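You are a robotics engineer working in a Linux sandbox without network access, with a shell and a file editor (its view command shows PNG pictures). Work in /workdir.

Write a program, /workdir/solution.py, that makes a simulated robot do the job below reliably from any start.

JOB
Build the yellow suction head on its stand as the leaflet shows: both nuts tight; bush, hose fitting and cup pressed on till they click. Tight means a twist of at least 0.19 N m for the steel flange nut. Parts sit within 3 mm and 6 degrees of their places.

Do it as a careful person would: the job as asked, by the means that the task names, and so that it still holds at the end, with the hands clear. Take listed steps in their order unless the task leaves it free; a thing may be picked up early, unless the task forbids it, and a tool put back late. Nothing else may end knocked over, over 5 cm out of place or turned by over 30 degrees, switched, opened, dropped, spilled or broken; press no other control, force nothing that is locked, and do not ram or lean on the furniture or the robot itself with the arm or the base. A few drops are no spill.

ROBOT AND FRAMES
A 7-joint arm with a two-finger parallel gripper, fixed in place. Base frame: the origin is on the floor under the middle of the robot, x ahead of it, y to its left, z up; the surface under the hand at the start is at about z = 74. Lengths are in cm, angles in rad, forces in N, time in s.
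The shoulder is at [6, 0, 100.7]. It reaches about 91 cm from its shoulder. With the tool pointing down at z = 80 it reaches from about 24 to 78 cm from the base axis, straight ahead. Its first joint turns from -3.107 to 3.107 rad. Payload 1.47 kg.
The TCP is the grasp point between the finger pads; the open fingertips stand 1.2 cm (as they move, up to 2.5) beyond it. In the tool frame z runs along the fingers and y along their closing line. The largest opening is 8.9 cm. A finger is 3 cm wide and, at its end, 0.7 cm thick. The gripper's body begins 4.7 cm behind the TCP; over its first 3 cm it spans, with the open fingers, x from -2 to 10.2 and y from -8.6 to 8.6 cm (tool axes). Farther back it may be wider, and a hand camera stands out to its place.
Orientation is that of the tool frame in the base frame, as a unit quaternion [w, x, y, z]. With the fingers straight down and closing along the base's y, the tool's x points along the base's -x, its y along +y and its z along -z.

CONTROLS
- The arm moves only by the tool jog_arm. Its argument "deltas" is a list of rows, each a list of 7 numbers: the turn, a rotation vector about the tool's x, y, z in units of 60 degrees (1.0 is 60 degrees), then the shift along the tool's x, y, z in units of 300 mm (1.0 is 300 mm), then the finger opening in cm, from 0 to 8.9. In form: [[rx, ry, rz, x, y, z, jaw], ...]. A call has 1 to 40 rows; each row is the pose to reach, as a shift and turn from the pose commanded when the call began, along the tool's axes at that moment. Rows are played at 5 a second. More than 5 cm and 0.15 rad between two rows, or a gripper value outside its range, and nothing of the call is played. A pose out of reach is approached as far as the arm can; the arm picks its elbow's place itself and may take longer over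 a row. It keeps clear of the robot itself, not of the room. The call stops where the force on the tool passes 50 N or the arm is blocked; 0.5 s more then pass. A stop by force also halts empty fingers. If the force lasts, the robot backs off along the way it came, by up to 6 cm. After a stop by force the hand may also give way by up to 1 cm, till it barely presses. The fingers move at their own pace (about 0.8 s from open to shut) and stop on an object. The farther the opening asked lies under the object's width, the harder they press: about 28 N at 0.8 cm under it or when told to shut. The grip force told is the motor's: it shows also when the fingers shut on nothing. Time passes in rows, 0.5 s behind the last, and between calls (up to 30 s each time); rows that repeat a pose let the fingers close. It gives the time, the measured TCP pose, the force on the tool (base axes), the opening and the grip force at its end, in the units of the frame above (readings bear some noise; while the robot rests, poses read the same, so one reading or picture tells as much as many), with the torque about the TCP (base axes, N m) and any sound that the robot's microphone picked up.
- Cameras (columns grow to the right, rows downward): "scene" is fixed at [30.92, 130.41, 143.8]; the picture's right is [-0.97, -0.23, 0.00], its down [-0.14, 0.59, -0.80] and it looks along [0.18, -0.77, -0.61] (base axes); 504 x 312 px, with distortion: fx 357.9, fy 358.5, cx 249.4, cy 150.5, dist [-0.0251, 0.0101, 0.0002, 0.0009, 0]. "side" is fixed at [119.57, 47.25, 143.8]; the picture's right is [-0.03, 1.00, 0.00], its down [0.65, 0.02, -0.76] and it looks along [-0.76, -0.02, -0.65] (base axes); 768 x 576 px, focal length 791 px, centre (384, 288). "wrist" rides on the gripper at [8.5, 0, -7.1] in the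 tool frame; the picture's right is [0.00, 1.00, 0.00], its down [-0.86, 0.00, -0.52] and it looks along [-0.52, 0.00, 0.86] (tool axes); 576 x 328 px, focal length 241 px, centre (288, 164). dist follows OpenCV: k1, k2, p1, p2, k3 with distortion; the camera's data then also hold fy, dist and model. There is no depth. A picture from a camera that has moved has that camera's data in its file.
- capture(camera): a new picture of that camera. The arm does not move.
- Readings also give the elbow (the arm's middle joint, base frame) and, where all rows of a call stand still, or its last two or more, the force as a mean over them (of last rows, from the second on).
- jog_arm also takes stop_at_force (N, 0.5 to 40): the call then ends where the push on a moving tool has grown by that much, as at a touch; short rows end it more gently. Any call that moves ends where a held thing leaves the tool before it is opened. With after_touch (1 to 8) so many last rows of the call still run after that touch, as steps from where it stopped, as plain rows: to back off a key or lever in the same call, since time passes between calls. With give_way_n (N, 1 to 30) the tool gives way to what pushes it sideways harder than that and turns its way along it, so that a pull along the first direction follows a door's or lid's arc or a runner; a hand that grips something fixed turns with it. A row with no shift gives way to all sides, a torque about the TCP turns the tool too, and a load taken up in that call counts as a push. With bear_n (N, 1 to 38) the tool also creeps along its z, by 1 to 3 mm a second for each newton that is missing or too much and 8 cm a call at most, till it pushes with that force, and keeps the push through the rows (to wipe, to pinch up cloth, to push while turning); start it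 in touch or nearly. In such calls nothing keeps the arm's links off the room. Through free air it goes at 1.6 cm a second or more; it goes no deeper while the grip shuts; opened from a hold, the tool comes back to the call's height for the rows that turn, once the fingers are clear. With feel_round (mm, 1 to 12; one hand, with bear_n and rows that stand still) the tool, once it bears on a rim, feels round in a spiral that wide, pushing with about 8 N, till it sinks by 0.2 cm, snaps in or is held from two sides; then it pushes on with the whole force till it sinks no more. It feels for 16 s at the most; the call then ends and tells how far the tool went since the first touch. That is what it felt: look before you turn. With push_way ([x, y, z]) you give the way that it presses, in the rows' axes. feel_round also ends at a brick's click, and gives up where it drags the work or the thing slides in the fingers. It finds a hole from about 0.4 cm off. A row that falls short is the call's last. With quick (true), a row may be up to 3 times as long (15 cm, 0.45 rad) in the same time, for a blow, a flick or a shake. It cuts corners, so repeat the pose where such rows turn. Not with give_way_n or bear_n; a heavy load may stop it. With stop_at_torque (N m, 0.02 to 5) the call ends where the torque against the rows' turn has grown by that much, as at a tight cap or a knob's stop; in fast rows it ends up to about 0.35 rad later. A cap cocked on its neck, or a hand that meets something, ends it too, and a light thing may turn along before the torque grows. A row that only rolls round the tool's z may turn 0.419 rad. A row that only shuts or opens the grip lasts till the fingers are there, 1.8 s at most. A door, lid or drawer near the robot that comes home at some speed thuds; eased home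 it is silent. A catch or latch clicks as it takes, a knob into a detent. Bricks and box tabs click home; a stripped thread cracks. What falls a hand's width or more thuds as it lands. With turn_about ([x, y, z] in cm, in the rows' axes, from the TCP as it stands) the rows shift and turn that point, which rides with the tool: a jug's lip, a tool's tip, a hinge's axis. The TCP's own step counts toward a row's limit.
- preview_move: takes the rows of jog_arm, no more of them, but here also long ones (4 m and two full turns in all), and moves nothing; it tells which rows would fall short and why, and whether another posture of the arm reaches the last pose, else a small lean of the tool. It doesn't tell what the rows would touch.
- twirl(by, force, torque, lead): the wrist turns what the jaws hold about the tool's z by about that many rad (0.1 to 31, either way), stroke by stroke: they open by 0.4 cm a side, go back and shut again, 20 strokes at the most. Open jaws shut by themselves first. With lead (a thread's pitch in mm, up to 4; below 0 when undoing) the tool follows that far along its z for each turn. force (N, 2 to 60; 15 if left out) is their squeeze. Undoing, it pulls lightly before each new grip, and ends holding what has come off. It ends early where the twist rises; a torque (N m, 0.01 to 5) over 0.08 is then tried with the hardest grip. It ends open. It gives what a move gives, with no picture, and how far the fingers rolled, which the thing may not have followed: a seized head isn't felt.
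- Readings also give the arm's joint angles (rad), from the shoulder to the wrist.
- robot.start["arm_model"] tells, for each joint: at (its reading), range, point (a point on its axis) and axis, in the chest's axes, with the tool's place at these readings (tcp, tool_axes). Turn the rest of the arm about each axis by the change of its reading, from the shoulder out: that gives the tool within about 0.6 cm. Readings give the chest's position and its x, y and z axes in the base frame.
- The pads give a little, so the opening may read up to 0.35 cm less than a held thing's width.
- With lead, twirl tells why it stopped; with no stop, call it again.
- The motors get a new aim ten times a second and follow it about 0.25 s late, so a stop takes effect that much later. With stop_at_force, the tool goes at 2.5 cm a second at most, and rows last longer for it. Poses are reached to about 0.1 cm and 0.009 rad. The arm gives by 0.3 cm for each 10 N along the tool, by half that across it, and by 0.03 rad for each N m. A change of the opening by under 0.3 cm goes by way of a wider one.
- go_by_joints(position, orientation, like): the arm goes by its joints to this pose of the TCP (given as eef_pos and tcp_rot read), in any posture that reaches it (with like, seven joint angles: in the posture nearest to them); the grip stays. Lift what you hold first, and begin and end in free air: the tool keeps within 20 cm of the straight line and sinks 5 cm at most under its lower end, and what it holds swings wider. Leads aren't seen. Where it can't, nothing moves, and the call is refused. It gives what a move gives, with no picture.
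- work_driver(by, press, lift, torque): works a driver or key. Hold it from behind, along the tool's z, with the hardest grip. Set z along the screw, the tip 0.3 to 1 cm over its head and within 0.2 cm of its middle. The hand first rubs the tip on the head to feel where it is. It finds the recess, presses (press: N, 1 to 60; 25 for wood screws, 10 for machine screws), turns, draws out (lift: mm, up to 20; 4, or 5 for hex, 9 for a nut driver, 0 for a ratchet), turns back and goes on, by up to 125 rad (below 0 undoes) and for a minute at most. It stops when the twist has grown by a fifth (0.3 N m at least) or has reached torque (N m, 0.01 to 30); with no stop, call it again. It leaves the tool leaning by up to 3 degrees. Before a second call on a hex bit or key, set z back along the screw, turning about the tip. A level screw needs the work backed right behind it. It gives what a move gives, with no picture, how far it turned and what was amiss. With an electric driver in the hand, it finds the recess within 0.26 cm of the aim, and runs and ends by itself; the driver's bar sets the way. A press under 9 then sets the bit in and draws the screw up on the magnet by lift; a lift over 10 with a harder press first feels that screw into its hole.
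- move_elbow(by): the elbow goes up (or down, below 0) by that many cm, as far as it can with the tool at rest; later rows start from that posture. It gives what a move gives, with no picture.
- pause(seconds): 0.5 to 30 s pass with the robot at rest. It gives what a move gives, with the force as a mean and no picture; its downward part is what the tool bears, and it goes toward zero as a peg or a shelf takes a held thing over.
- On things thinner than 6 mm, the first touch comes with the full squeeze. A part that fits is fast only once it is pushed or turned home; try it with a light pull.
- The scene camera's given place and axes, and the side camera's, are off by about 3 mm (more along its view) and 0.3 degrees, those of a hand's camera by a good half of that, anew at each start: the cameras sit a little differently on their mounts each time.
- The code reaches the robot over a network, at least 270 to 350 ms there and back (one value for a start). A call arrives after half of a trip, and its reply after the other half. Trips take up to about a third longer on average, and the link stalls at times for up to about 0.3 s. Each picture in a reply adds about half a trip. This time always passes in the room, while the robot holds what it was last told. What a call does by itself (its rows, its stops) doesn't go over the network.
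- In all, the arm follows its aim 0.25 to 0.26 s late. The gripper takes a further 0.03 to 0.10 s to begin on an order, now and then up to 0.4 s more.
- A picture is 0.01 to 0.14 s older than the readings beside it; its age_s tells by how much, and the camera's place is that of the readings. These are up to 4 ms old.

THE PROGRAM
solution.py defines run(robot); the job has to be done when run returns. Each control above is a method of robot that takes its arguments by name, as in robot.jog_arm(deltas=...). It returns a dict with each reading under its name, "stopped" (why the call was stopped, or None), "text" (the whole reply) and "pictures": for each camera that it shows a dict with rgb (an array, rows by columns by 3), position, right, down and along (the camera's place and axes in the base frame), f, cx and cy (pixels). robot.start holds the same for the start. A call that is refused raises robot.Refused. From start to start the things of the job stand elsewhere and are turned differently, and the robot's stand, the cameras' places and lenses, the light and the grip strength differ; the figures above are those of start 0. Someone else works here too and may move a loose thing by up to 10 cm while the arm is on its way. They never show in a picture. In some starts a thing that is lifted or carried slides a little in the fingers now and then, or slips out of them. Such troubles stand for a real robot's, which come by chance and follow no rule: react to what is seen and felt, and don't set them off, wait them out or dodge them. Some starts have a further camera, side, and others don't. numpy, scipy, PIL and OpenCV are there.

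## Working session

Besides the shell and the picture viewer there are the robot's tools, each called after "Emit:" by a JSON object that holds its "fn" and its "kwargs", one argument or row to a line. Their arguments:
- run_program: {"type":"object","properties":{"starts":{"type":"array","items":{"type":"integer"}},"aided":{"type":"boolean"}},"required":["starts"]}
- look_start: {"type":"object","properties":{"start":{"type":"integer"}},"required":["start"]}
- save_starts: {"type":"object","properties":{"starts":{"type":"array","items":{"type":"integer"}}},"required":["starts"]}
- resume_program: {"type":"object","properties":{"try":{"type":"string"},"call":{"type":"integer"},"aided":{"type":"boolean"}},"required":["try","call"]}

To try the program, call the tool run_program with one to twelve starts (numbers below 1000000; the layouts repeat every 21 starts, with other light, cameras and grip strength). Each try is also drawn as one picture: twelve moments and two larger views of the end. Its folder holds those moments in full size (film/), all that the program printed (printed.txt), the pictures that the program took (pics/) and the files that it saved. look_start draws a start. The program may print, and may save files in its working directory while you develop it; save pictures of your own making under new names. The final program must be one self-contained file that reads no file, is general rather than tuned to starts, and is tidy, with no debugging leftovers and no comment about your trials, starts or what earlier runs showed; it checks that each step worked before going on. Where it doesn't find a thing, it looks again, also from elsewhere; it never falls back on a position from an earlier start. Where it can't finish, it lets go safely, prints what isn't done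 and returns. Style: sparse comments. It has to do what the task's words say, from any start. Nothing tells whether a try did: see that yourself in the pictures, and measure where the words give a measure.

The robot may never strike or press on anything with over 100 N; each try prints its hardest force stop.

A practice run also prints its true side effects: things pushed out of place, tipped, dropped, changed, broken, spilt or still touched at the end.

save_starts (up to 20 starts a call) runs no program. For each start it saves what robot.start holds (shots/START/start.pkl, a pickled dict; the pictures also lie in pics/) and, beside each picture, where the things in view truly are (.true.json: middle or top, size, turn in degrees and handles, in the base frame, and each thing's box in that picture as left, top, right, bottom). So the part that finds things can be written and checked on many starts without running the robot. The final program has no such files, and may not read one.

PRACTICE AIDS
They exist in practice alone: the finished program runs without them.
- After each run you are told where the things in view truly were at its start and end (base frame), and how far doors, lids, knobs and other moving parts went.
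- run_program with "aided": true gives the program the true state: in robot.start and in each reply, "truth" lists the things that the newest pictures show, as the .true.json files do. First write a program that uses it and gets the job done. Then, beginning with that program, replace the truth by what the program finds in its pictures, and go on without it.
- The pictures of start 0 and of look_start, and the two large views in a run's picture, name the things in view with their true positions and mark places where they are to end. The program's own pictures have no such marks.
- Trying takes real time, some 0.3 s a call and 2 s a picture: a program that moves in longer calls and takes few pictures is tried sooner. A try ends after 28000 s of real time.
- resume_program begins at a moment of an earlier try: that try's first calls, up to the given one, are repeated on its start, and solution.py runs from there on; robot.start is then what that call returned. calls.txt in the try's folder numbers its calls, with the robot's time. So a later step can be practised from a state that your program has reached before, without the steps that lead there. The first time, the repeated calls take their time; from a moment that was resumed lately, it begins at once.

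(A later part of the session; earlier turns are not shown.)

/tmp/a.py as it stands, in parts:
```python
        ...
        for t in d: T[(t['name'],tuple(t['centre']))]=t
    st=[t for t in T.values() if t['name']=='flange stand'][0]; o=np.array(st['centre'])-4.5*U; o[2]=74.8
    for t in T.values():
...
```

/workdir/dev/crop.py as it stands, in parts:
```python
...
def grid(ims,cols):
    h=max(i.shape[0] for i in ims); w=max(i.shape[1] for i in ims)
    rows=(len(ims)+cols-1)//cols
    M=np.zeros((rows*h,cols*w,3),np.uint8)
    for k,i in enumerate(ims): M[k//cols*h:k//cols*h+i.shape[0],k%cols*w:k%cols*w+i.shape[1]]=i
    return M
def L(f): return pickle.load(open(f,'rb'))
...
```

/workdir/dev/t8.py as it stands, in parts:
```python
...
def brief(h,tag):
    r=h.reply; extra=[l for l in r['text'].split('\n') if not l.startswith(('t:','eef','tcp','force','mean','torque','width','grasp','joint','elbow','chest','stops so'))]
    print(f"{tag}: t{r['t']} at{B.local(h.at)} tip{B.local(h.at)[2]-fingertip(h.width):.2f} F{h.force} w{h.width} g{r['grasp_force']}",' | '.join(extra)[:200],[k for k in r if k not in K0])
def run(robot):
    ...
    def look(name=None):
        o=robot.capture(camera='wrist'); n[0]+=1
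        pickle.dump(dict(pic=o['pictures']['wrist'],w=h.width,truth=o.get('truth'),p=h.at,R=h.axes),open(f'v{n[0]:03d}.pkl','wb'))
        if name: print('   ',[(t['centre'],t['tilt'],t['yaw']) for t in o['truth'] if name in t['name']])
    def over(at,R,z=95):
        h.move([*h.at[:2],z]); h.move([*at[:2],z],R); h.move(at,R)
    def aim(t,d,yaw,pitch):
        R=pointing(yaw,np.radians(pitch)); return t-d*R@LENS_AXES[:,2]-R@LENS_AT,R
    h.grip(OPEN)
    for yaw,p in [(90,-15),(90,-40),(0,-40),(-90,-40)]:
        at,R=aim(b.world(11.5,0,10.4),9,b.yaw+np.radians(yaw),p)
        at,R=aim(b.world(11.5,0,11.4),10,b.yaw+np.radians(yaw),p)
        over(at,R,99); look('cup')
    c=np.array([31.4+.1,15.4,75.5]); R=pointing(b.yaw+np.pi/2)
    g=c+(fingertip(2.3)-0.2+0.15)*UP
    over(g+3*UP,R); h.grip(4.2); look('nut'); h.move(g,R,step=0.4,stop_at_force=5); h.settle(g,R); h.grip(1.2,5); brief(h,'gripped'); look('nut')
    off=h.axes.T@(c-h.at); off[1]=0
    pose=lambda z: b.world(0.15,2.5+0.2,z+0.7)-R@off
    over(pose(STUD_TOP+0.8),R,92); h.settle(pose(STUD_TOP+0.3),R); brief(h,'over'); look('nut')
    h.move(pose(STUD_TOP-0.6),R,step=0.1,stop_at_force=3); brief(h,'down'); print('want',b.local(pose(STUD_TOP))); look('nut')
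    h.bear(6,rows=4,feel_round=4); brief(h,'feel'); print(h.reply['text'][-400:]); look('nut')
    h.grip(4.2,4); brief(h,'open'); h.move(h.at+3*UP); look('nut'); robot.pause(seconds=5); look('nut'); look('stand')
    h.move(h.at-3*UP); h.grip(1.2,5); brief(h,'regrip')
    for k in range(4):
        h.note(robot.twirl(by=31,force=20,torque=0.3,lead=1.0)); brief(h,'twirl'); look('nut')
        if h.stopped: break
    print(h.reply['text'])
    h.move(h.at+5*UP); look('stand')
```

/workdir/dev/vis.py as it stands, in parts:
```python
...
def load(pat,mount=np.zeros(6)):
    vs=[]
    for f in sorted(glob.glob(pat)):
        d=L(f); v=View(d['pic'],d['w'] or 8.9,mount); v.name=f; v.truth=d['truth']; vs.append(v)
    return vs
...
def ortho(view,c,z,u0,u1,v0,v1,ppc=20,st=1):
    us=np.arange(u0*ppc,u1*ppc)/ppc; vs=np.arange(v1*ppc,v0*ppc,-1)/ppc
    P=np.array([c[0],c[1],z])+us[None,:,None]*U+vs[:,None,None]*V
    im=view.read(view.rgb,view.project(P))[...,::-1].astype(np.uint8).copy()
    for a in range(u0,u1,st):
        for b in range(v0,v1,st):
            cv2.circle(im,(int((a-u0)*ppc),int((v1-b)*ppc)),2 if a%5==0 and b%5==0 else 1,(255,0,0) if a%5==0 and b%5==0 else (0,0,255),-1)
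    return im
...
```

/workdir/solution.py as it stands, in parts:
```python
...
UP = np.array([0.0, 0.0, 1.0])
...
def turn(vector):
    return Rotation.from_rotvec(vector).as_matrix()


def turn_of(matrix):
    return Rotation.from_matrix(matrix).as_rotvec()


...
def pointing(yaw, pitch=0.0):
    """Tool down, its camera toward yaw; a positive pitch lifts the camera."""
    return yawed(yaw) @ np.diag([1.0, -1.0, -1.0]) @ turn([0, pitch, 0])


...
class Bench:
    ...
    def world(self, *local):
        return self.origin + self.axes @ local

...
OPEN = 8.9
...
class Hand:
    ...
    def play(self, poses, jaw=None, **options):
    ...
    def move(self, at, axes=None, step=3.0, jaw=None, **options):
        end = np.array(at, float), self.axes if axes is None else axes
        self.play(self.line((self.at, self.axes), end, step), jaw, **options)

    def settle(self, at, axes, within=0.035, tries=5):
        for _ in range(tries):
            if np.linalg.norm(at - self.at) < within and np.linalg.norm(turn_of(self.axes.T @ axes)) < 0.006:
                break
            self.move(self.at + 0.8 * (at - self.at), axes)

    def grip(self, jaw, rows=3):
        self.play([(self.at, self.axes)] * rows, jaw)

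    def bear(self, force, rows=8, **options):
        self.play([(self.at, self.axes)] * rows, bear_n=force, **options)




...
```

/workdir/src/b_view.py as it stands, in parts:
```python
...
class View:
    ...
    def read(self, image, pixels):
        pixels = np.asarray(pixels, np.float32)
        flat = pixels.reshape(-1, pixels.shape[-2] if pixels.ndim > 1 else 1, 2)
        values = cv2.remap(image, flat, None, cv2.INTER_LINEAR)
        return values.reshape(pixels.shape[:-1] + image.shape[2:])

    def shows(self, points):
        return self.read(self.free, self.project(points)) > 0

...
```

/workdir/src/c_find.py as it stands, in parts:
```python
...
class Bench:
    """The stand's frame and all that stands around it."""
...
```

View /workdir/v/a.png

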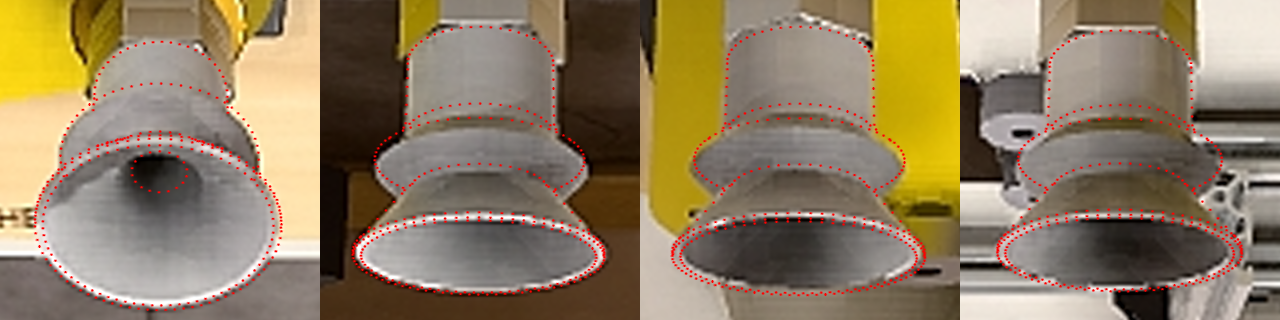

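```bash
cd /workdir; ls shots | head -30 | tr '\n' ' '; find shots/0 shots/000 -type f 2>/dev/null| head; python3 -c "
import glob,json
f=glob.glob('shots/**/*.true.json',recursive=True)[0];print(f);print(str(json.load(open(f)))[:300])"
```

```text
0 1 10 11 12 13 14 15 16 17 18 19 2 20 21 22 23 24 25 26 27 28 29 3 30 31 32 33 34 35 shots/0/start.pkl
shots/0/pics/000_wrist.true.json
shots/0/pics/000_scene.png
shots/0/pics/000_side.true.json
shots/0/pics/000_wrist.json
shots/0/pics/000_scene.json
shots/0/pics/000_scene.true.json
shots/0/pics/000_wrist.png
shots/0/pics/000_side.json
shots/0/pics/000_side.png
shots/3/pics/000_wrist.true.json
{'time_s': 0.0, 'things': [{'name': 'flange disc', 'centre': [50.5, 36.4, 75.2], 'size': [6.8, 6.8, 0.8], 'yaw': -35.0, 'tilt': 0, 'foot_top_z': [74.8, 75.6], 'box': [230, 237, 262, 262]}, {'name': 'suction arm', 'centre': [28.9, 64.7, 76.1], 'size': [16.8, 7.4, 1.0], 'yaw': 45.0, 'tilt': 0, 'foot_t
```

```bash
cd /workdir; sed -i "s/    st=\[t for t in T.values() if t\['name'\]=='flange stand'\]\[0\];/    st=[t for t in LAY[s] if t['name']=='flange stand']\n    if not st: continue\n    st=st[0];/" /tmp/a.py; python3 /tmp/a.py
```

```text
flange disc [(17.0, -10.0, 0.4, (6.8, 6.8, 0.8), 175.0, 0.0), (18.0, -10.0, 0.4, (6.8, 6.8, 0.8), 178.0, 0.0), (21.0, -5.0, 0.4, (6.8, 6.8, 0.8), 176.0, 0.0), (23.0, -10.0, 0.4, (6.8, 6.8, 0.8), 137.0, 0.0), (23.0, -6.0, 0.4, (6.8, 6.8, 0.8), -73.0, 0.0), (23.0, -7.0, 0.4, (6.8, 6.8, 0.8), 10.0, 0.0), (23.0, -9.0, 0.4, (6.8, 6.8, 0.8), -53.0, 0.0), (24.0, -9.0, 0.4, (6.8, 6.8, 0.8), 2.0, 0.0)]
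suction arm [(-12.0, -2.0, 1.3, (16.8, 7.4, 1.0), 90.0, 0.0), (-12.0, -3.0, 1.3, (16.8, 7.4, 1.0), 90.0, 0.0)]
suction head board [(6.0, -2.0, 0.7, (44.0, 20.0, 3.0), 0.0, 0.0)]
suction head leaflet [(-35.0, -3.0, 10.3, (34.0, 16.8, 22.2), -1.0, 0.0), (-35.0, -3.0, 10.3, (34.0, 16.8, 22.2), 0.0, 0.0), (-35.0, 2.0, 10.3, (34.0, 16.8, 22.2), -2.0, 0.0), (-36.0, -2.0, 10.3, (34.0, 16.8, 22.2), 0.0, 0.0), (-36.0, -3.0, 10.3, (34.0, 16.8, 22.2), -2.0, 0.0)]
riser block [(33.0, -8.0, 0.6, (4.8, 7.2, 1.2), 2.0, 0.0), (34.0, -8.0, 0.6, (4.8, 7.2, 1.2), 2.0, 0.0)]
jig plate [(48.0, -1.0, 2.3, (16.5, 13.5, 4.6), 0.0, 0.0)]
card jig board [(49.0, -2.0, 0.3, (39.0, 20.0, 2.2), 0.0, 0.0)]
brass clamp nut [(63.0, -8.0, 0.7, (2.4, 2.3, 1.4), 0.0, 0.0)]
end stop [(63.0, -3.0, 1.0, (4.8, 1.8, 2.0), -5.0, 0.0)]
toe clamp [(63.0, 3.0, 1.1, (6.9, 2.2, 2.1), 0.0, 0.0)]
grey spacer [(15.0, 20.0, 0.0, (2.9, 2.8, 1.6), 0.0, 0.0)]
```

View /workdir/v/a.png

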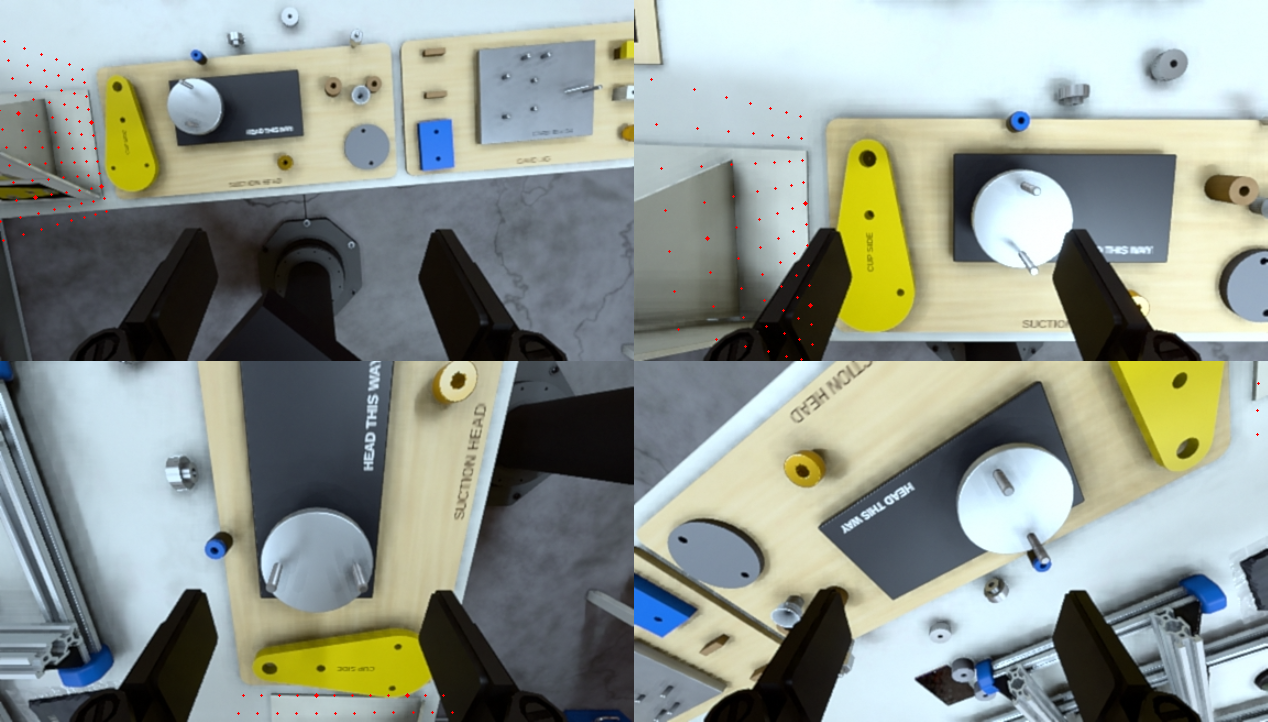

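```bash
cd /workdir; cat > /tmp/a.py <<'E'
exec(open('dev/vis.py').read())
p=L('shots/0/start.pkl')['pictures']['side']; o=np.array([49.4,40.7,74.8])-4.5*U
def hit(u,v,x):
    d=np.array(p['along'])+np.array(p['right'])*(u-p['cx'])/p['f']+np.array(p['down'])*(v-p['cy'])/p['f']; e=np.array(p['position'])-o
    q=e+d*(x-e@U)/(d@U); return np.array([q@U,q@V,q[2]])
for uv in [(412,231),(490,133),(501,288)]: print(uv,hit(*uv,-18.2))
print(hit(642,55,-52.2))
for uv in [(508,143),(522,262)]: print(hit(*uv,-25))
for s in range(40):
    for f in glob.glob(f'shots/{s}/pics/*.true.json'):
        T=json.load(open(f))['things']; st=[t for t in T if t['name']=='flange stand']; lf=[t for t in T if 'leaf' in t['name']]
        if st and lf:
            d=np.array(lf[0]['centre'])-np.array(st[0]['centre'])+4.5*U; print(s,round(d@U,1),round(d@V,1),lf[0]['yaw']+45,end=' | '); break
E
python3 /tmp/a.py
```

```text
(412, 231) [-18.2   -11.163   0.183]
(490, 133) [-18.2     1.446  21.491]
(501, 288) [-18.2     5.877  -0.304]
[-52.2     1.003  20.852]
[-25.     -0.747  16.512]
[-25.      4.044  -0.583]
0 -35.3 -3.0 0.0 | 3 -35.5 -2.0 0.0 | 5 -35.3 -3.0 0.0 | 6 -35.5 -2.8 -2.0 | 8 -36.0 -3.6 1.0 | 15 -35.2 -3.3 -1.0 | 18 -36.2 1.5 0.0 | 23 -35.0 -2.0 -2.0 | 26 -35.3 -3.0 0.0 | 27 -35.5 -2.8 -2.0 | 28 -35.3 -3.0 0.0 | 29 -36.0 -3.6 1.0 | 36 -35.2 -3.3 -1.0 | 
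```

```bash
cd /workdir
cat > /tmp/a.py <<'E'
exec(open('dev/vis.py').read())
for d in ('009','010','011'):
  print(d,[(f[-6:-4],t['yaw']) for f in sorted(glob.glob(f'runs/{d}_start15/v0*.pkl')) for t in L(f)['truth'] or [] if 'nut' in t['name'] and t['centre'][2]>80 and t['centre'][0]<42])
E
python3 /tmp/a.py
python3 - <<'E'
s=open('/workdir/dev/t8.py').read()
s=s[:s.index("    h.grip(OPEN)\n")]+'''
    R=pointing(b.yaw+np.pi/2)
    over(b.world(11.5,0,10.5+2.5),R); h.settle(b.world(11.5,0,10.5+2.5),R); h.grip(1.5,5); brief(h,'cup'); look('cup')
    h.move(h.at+1.0*UP,step=0.05,stop_at_force=2.5); brief(h,'pull'); look('cup'); look('bush')
    h.move(b.world(11.5,0,10.5+2.3),step=0.05,stop_at_force=5); brief(h,'push'); look('cup')
    h.bear(8,4); brief(h,'bear'); look('cup')
    h.move(h.at+1.0*UP,step=0.05,stop_at_force=2.5); brief(h,'pull'); look('cup'); look('bush')
    h.move(b.world(11.5,0,10.5+2.3),step=0.05,stop_at_force=3); brief(h,'push'); look('cup')
    h.grip(4,4)
    for y in (-2.5,2.5):
        R=pointing(b.yaw+np.pi/2)
        over(b.world(-0.05,y,10.0),R); h.settle(b.world(-0.05,y,10.0),R); h.grip(0,5); look('nut')
        for tq in (0.15,0.22,0.3):
            R0=h.axes
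            h.play([(h.at,R0@turn([0,0,0.004*k])) for k in range(1,41)],stop_at_torque=tq); brief(h,f'turn {tq} {turn_of(R0.T@h.axes)[2]:.3f} T{h.reply["torque"]}'); look('nut')
        h.grip(4,4)
    h.move(h.at+8*UP)
    r=robot.preview_move(deltas=[[0,0,0,0,0,-0.2,4],[0,0,0,2,0,0,4]]); print({k:v for k,v in r.items() if k!='pictures'})
    r=robot.preview_move(deltas=[[0,0,0,0,0,-0.2,4]]); print({k:v for k,v in r.items() if k!='pictures'})
'''
open('/workdir/dev/t9.py','w').write(s.replace("[k for k in r if k not in K0]","r.get('heard')"))
E
cat src/[a-d]_*.py dev/t9.py > solution.py; tail -1 runs/011_start15/calls.txt
```

```text
009 [('20', 46.0), ('21', 26.0), ('22', 26.0), ('23', 26.0), ('24', 26.0), ('25', 26.0)]
010 [('01', -150.0), ('02', -150.0), ('03', -150.0), ('04', -150.0), ('05', -150.0), ('06', -150.0), ('07', -150.0), ('08', -150.0), ('09', -149.0), ('10', -149.0), ('11', -149.0), ('12', -149.0), ('13', -149.0), ('14', -149.0), ('15', -149.0), ('16', -149.0), ('17', -148.0), ('18', -147.0), ('19', -147.0), ('20', -147.0), ('21', -147.0), ('22', -146.0), ('23', -146.0), ('24', -146.0), ('25', -146.0), ('26', -146.0), ('27', -146.0), ('28', -146.0), ('29', -146.0), ('30', -146.0), ('31', -146.0), ('32', -146.0), ('33', -146.0), ('34', -146.0), ('35', -145.0), ('36', -145.0)]
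011 [('01', -144.0), ('02', -144.0), ('03', -144.0), ('04', -144.0), ('05', -144.0), ('06', -144.0), ('07', -144.0), ('08', -144.0), ('09', -144.0), ('10', -144.0), ('11', -144.0), ('12', -144.0), ('13', -143.0), ('14', -143.0), ('15', -143.0), ('16', -143.0)]
315 830.5 s capture
```

Emit:
{"fn": "resume_program", "kwargs": {
  "try": "011_start15",
  "call": 315,
  "aided": true
}}

```text
start 15: the program ran to its end; ended at 946 s after 60 calls; force stops 1, the hardest at 60 N; side effects: none; picture: runs/012_start15/film.png
truly, at the start (base frame, cm): flange disc middle [54.1, -2.5, 75.2], turned -35.0 degrees; suction arm middle [32.4, 25.8, 76.1], turned 45.0 degrees; cup stem middle [61.7, 10.2, 76.9], turned 163.0 degrees; steel flange nut middle [31.2, 15.4, 75.5], turned -131.0 degrees; steel flange nut middle [60.0, 17.7, 74.7], turned 46.0 degrees; guide bush middle [46.8, 2.3, 75.8], turned -45.0 degrees; hose fitting middle [55.4, 19.8, 75.4], turned -137.0 degrees; suction cup middle [42.6, 6.5, 75.9], turned -45.0 degrees; flange stand middle [45.9, 15.9, 78.7], turned -45.0 degrees; suction head board middle [45.2, 13.5, 75.5], turned -45.0 degrees; grey spacer middle [67.4, 22.7, 74.8], turned -45.0 degrees; riser block middle [61.0, -10.2, 75.4], turned -43.0 degrees; suction head leaflet middle [15.5, 41.6, 85.1], turned -46.0 degrees
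truly, at the end (base frame, cm): suction arm middle [46.4, 15.9, 81.1], turned -44.0 degrees; cup stem middle [51.3, 11.2, 82.7], turned 163.0 degrees; steel flange nut middle [44.7, 20.9, 82.3], turned -159.0 degrees; steel flange nut middle [41.2, 17.4, 82.3], turned -145.0 degrees; guide bush middle [51.3, 11.2, 81.7], turned -43.0 degrees; hose fitting middle [60.9, 16.5, 74.8], turned 126.0 degrees; suction cup middle [51.3, 11.2, 85.2], turned -46.0 degrees; flange stand middle [46.2, 16.0, 78.7], turned -44.0 degrees; suction head board middle [45.5, 13.5, 75.5], turned -45.0 degrees; grey spacer middle [67.4, 22.7, 74.8], turned -45.0 degrees; grey spacer middle [71.6, 26.9, 74.8], turned -45.0 degrees; metal card middle [72.6, 22.0, 74.3], turned -45.0 degrees; metal card middle [72.7, 21.9, 74.0], turned -45.0 degrees; engraved slate coaster middle [44.5, 53.6, 74.3], turned -34.0 degrees; bubble wrap sleeve middle [44.7, 54.1, 74.0]; suction head leaflet middle [15.6, 42.9, 85.1], turned -43.0 degrees
'tilt': 0, 'foot_top_z': [74.0, 74.6]}, {'name': 'bubble wrap sleeve', 'centre': [44.7, 54.1, 74.0], 'corners': [[53.9, 55.4, 74.0], [44.0, 63.4, 74.0], [35.5, 52.7, 74.0], [45.4, 44.8, 74.0]], 'top_z': 74.0}]}
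{'stopped': None, 'text': 'every row is in reach', 'every row is in reach': '', 'truth': [{'name': 'flange disc', 'centre': [43.0, 19.2, 80.2], 'size': [6.8, 6.8, 0.8], 'yaw': -44.0, 'tilt': 0, 'foot_top_z': [79.8, 80.6]}, {'name': 'suction arm', 'centre': [46.4, 15.9, 81.1], 'size': [16.8, 7.4, 1.0], 'yaw': -44.0, 'tilt': 0, 'foot_top_z': [80.6, 81.6]}, {'name': 'cup stem', 'centre': [51.3, 11.2, 82.7], 'size': [1.6, 1.8, 4.3], 'yaw': 163.0, 'tilt': 0, 'foot_top_z': [80.6, 84.9]}, {'name': 'steel flange nut', 'centre': [44.7, 20.9, 82.3], 'size': [2.4, 2.3, 1.4], 'yaw': -159.0, 'tilt': 0, 'foot_top_z': [81.6, 83.0]}, {'name': 'steel flange nut', 'centre': [41.2, 17.4, 82.3], 'size': [2.4, 2.3, 1.4], 'yaw': -145.0, 'tilt': 0, 'foot_top_z': [81.6, 83.0]}, {'name': 'guide bush', 'centre': [51.3, 11.2, 81.7], 'size': [2.3, 2.2, 2.0], 'yaw': -43.0, 'tilt': 0, 'foot_top_z': [80.7, 82.7]}, {'name': 'hose fitting', 'centre': [60.9, 16.5, 74.8], 'size': [1.6, 1.6, 2.9], 'yaw': 126.0, 'tilt': 91, 'foot_top_z': [73.7, 75.9]}, {'name': 'suction cup', 'centre': [51.3, 11.2, 85.2], 'size': [2.5, 2.5, 2.2], 'yaw': -46.0, 'tilt': 0, 'foot_top_z': [84.1, 86.3]}, {'name': 'flange stand', 'centre': [46.2, 16.0, 78.7], 'size': [19.0, 9.6, 7.8], 'yaw': -44.0, 'tilt': 0, 'foot_top_z': [74.8, 82.6]}, {'name': 'suction head board', 'centre': [45.5, 13.5, 75.5], 'size': [44.0, 20.0, 3.0], 'yaw': -45.0, 'tilt': 0, 'foot_top_z': [74.0, 77.0]}, {'name': 'grey spacer', 'centre': [67.4, 22.7, 74.8], 'size': [2.9, 2.8, 1.6], 'yaw': -45.0, 'tilt': 0, 'foot_top_z': [74.0, 75.6]}, {'name': 'grey spacer', 'centre': [71.6, 26.9, 74.8], 'size': [2.9, 2.8, 1.6], 'yaw': -45.0, 'tilt': 0, 'foot_top_z': [74.0, 75.6]}, {'name': 'metal card', 'centre': [72.6, 22.0, 74.3], 'size': [5.4, 8.6, 0.1], 'yaw': -45.0, 'tilt':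 0, 'foot_top_z': [74.2, 74.3]}, {'name': 'metal card', 'centre': [72.7, 21.9, 74.0], 'size': [5.4, 8.6, 0.1], 'yaw': -45.0, 'tilt': 0, 'foot_top_z': [74.0, 74.1]}, {'name': 'engraved slate coaster', 'centre': [44.5, 53.6, 74.3], 'size': [10.0, 10.0, 0.6], 'yaw': -34.0, 'tilt': 0, 'foot_top_z': [74.0, 74.6]}, {'name': 'bubble wrap sleeve', 'centre': [44.7, 54.1, 74.0], 'corners': [[53.9, 55.4, 74.0], [44.0, 63.4, 74.0], [35.5, 52.7, 74.0], [45.4, 44.8, 74.0]], 'top_z': 74.0}]}
```

```bash
cd /workdir; cat runs/012_start15/printed.txt | sed 's/the commanded pose now.*got//; s/joints allow[^|]*//' | cut -c1-420
```

```text
cup: t844.0 at[11.66  0.31 14.06] tip11.53 F[-0.59 -0.07  1.62] w1.53 g0.0  None
    [([51.3, 11.2, 82.7], 0, 163.0), ([51.3, 11.2, 85.2], 0, -46.0)]
pull: t845.8 at[11.65  0.28 14.06] tip11.53 F[-1.  -0.2  0.6] w1.53 g0.9 heard: pop | stopped in row 2: the force on the tool changed by as much as was asked;  pop
    [([51.3, 11.2, 82.7], 1, 163.0), ([51.3, 11.2, 85.2], 1, -46.0)]
    [([51.2, 11.2, 81.7], 0, -43.0)]
push: t849.1 at[11.65  0.34 14.03] tip11.50 F[-0.4  0.8  0.7] w1.53 g0.2 heard: snap | stopped in row 7: the force on the tool changed by as much as was asked;  snap
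    [([51.3, 11.2, 82.7], 0, 163.0), ([51.3, 11.2, 85.2], 0, -46.0)]
bear: t851.5 at[11.7   0.45 14.05] tip11.52 F[-2.39 -0.42  7.31] w1.53 g1.1  None
    [([51.3, 11.2, 82.7], 0, 163.0), ([51.3, 11.2, 85.2], 0, -46.0)]
pull: t857.2 at[11.6   0.35 14.56] tip12.03 F[0.3 0.3 0.1] w1.53 g0.0  None
    [([51.3, 11.2, 82.7], 0, 163.0), ([51.3, 11.2, 85.2], 0, -46.0)]
    [([51.3, 11.2, 81.7], 0, -43.0)]
push: t862.3 at[11.59  0.26 14.04] tip11.51 F[ 0.4 -0.5 -0.2] w1.53 g0.1 stopped in row 16: the force on the tool changed by as much as was asked;  None
    [([51.3, 11.2, 82.7], 0, 163.0), ([51.3, 11.2, 85.2], 0, -46.0)]
    [([44.7, 20.9, 82.3], 0, -158.0), ([41.2, 17.3, 82.3], 0, -143.0)]
turn 0.15 0.141 T[-0.09, -0.04, 0.02]: t889.0 at[-0.   -2.41  9.99] tip7.46 F[ 0.   0.5 -0.4] w2.27 g27.6 stopped in row 39: the torque grew by the amount asked; the commanded pose is now the measured one None
    [([44.7, 20.9, 82.3], 0, -158.0), ([41.2, 17.4, 82.3], 0, -143.0)]
turn 0.22 0.042 T[-0.04, 0.0, -0.14]: t895.2 at[-0.   -2.41  9.99] tip7.46 F[ 0.4 -1.4 -0.1] w2.27 g27.8 stopped in row 13: the torque grew by the amount asked; the commanded pose is now the measured one None
    [([44.7, 20.9, 82.3], 0, -158.0), ([41.2, 17.4, 82.3], 0, -144.0)]
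turn 0.3 0.046 T[-0.02, -0.03, 0.0]: t901.7 at[ 0.   -2.41  9.98] tip7.45 F[-0.8 -0.1  0.3] w2.31 g28.1 stopped in row 16: the torque grew by the amount asked; the commanded pose is now the measured one None
    [([44.7, 20.9, 82.3], 0, -158.0), ([41.2, 17.4, 82.3], 0, -145.0)]
    [([44.7, 20.9, 82.3], 0, -158.0), ([41.2, 17.4, 82.3], 0, -145.0)]
turn 0.15 0.008 T[-0.03, -0.01, 0.08]: t919.0 at[-0.09  2.45  9.98] tip7.46 F[-1.1 -0.2  0.2] w2.41 g28.3 stopped in row 4: the torque grew by the amount asked; the commanded pose is now the measured one None
    [([44.7, 20.9, 82.3], 0, -158.0), ([41.2, 17.4, 82.3], 0, -145.0)]
turn 0.22 0.156 T[-0.04, -0.05, 0.16]: t928.9 at[-0.06  2.49  9.97] tip7.45 F[-0.7  1.3  0.6] w2.41 g27.7  None
    [([44.7, 20.9, 82.3], 0, -159.0), ([41.2, 17.4, 82.3], 0, -145.0)]
turn 0.3 0.162 T[0.07, 0.0, 0.03]: t940.2 at[-0.07  2.48  9.97] tip7.44 F[ 1.3  1.4 -2.5] w2.31 g28.5  None
    [([44.7, 20.9, 82.3], 0, -159.0), ([41.2, 17.4, 82.3], 0, -145.0)]
{'stopped': None, 'text': 'would fall short: row 2 (row 2: the arm is stretched; short by 34.8 cm and 0.0 rad; no clear posture reaches the last pose from here)', 'would fall short': 'row 2 (row 2: the arm is stretched; short by 34.8 cm and 0.0 rad; no clear posture reaches the last pose from here)', 'truth': [{'name': 'flange disc', 'centre': [43.0, 19.2, 80.2], 'size': [6.8, 6.8, 0.8], 'yaw': -44.0, 'tilt': 0, 'foo
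{'stopped': None, 'text': 'every row is in reach', 'every row is in reach': '', 'truth': [{'name': 'flange disc', 'centre': [43.0, 19.2, 80.2], 'size': [6.8, 6.8, 0.8], 'yaw': -44.0, 'tilt': 0, 'foot_top_z': [79.8, 80.6]}, {'name': 'suction arm', 'centre': [46.4, 15.9, 81.1], 'size': [16.8, 7.4, 1.0], 'yaw': -44.0, 'tilt': 0, 'foot_top_z': [80.6, 81.6]}, {'name': 'cup stem', 'centre': [51.3, 11.2, 82.7], 'size': [1.6
```

```bash
cd /workdir
cat > /tmp/a.py <<'E'
exec(open('dev/vis.py').read())
s=L('runs/009_start15/state.pkl'); vs=load('runs/009_start15/v0[12]*.pkl',s[2])+load('runs/011_start15/v0*.pkl',s[2]); b=Bench(s[0],s[1])
g=[v for v in vs[6:] if v.shows(np.array([b.world(-12,-7,.8),b.world(-12,2,.8),b.world(-14,-7,.8),b.world(-10,2,.8)])).all()]
print([v.name for v in g]); g=g[-3:]
cv2.imwrite('v/a.png',grid([ortho(v,s[1],s[1][2]+0.8,-18,-5,-12,8,22) for v in g],3))
for k in range(0,21,2): print(L(f'shots/{k}/start.pkl')['eef_pos'],end=' ')
E
python3 /tmp/a.py
```

```text
['runs/009_start15/v017.pkl', 'runs/009_start15/v020.pkl', 'runs/009_start15/v021.pkl', 'runs/009_start15/v024.pkl', 'runs/009_start15/v025.pkl', 'runs/011_start15/v003.pkl', 'runs/011_start15/v007.pkl', 'runs/011_start15/v008.pkl', 'runs/011_start15/v009.pkl', 'runs/011_start15/v010.pkl', 'runs/011_start15/v011.pkl', 'runs/011_start15/v012.pkl', 'runs/011_start15/v013.pkl', 'runs/011_start15/v014.pkl', 'runs/011_start15/v016.pkl']
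[39.27, 36.18, 104.83] [40.69, 17.82, 104.67] [43.36, 4.0, 99.65] [23.12, 46.22, 102.34] [15.45, 40.86, 107.79] [7.34, 40.74, 102.7] [43.82, 8.15, 104.27] [42.57, 15.08, 103.75] [31.64, 41.69, 109.73] [11.5, 41.93, 108.85] [14.91, 39.18, 105.23] 
```

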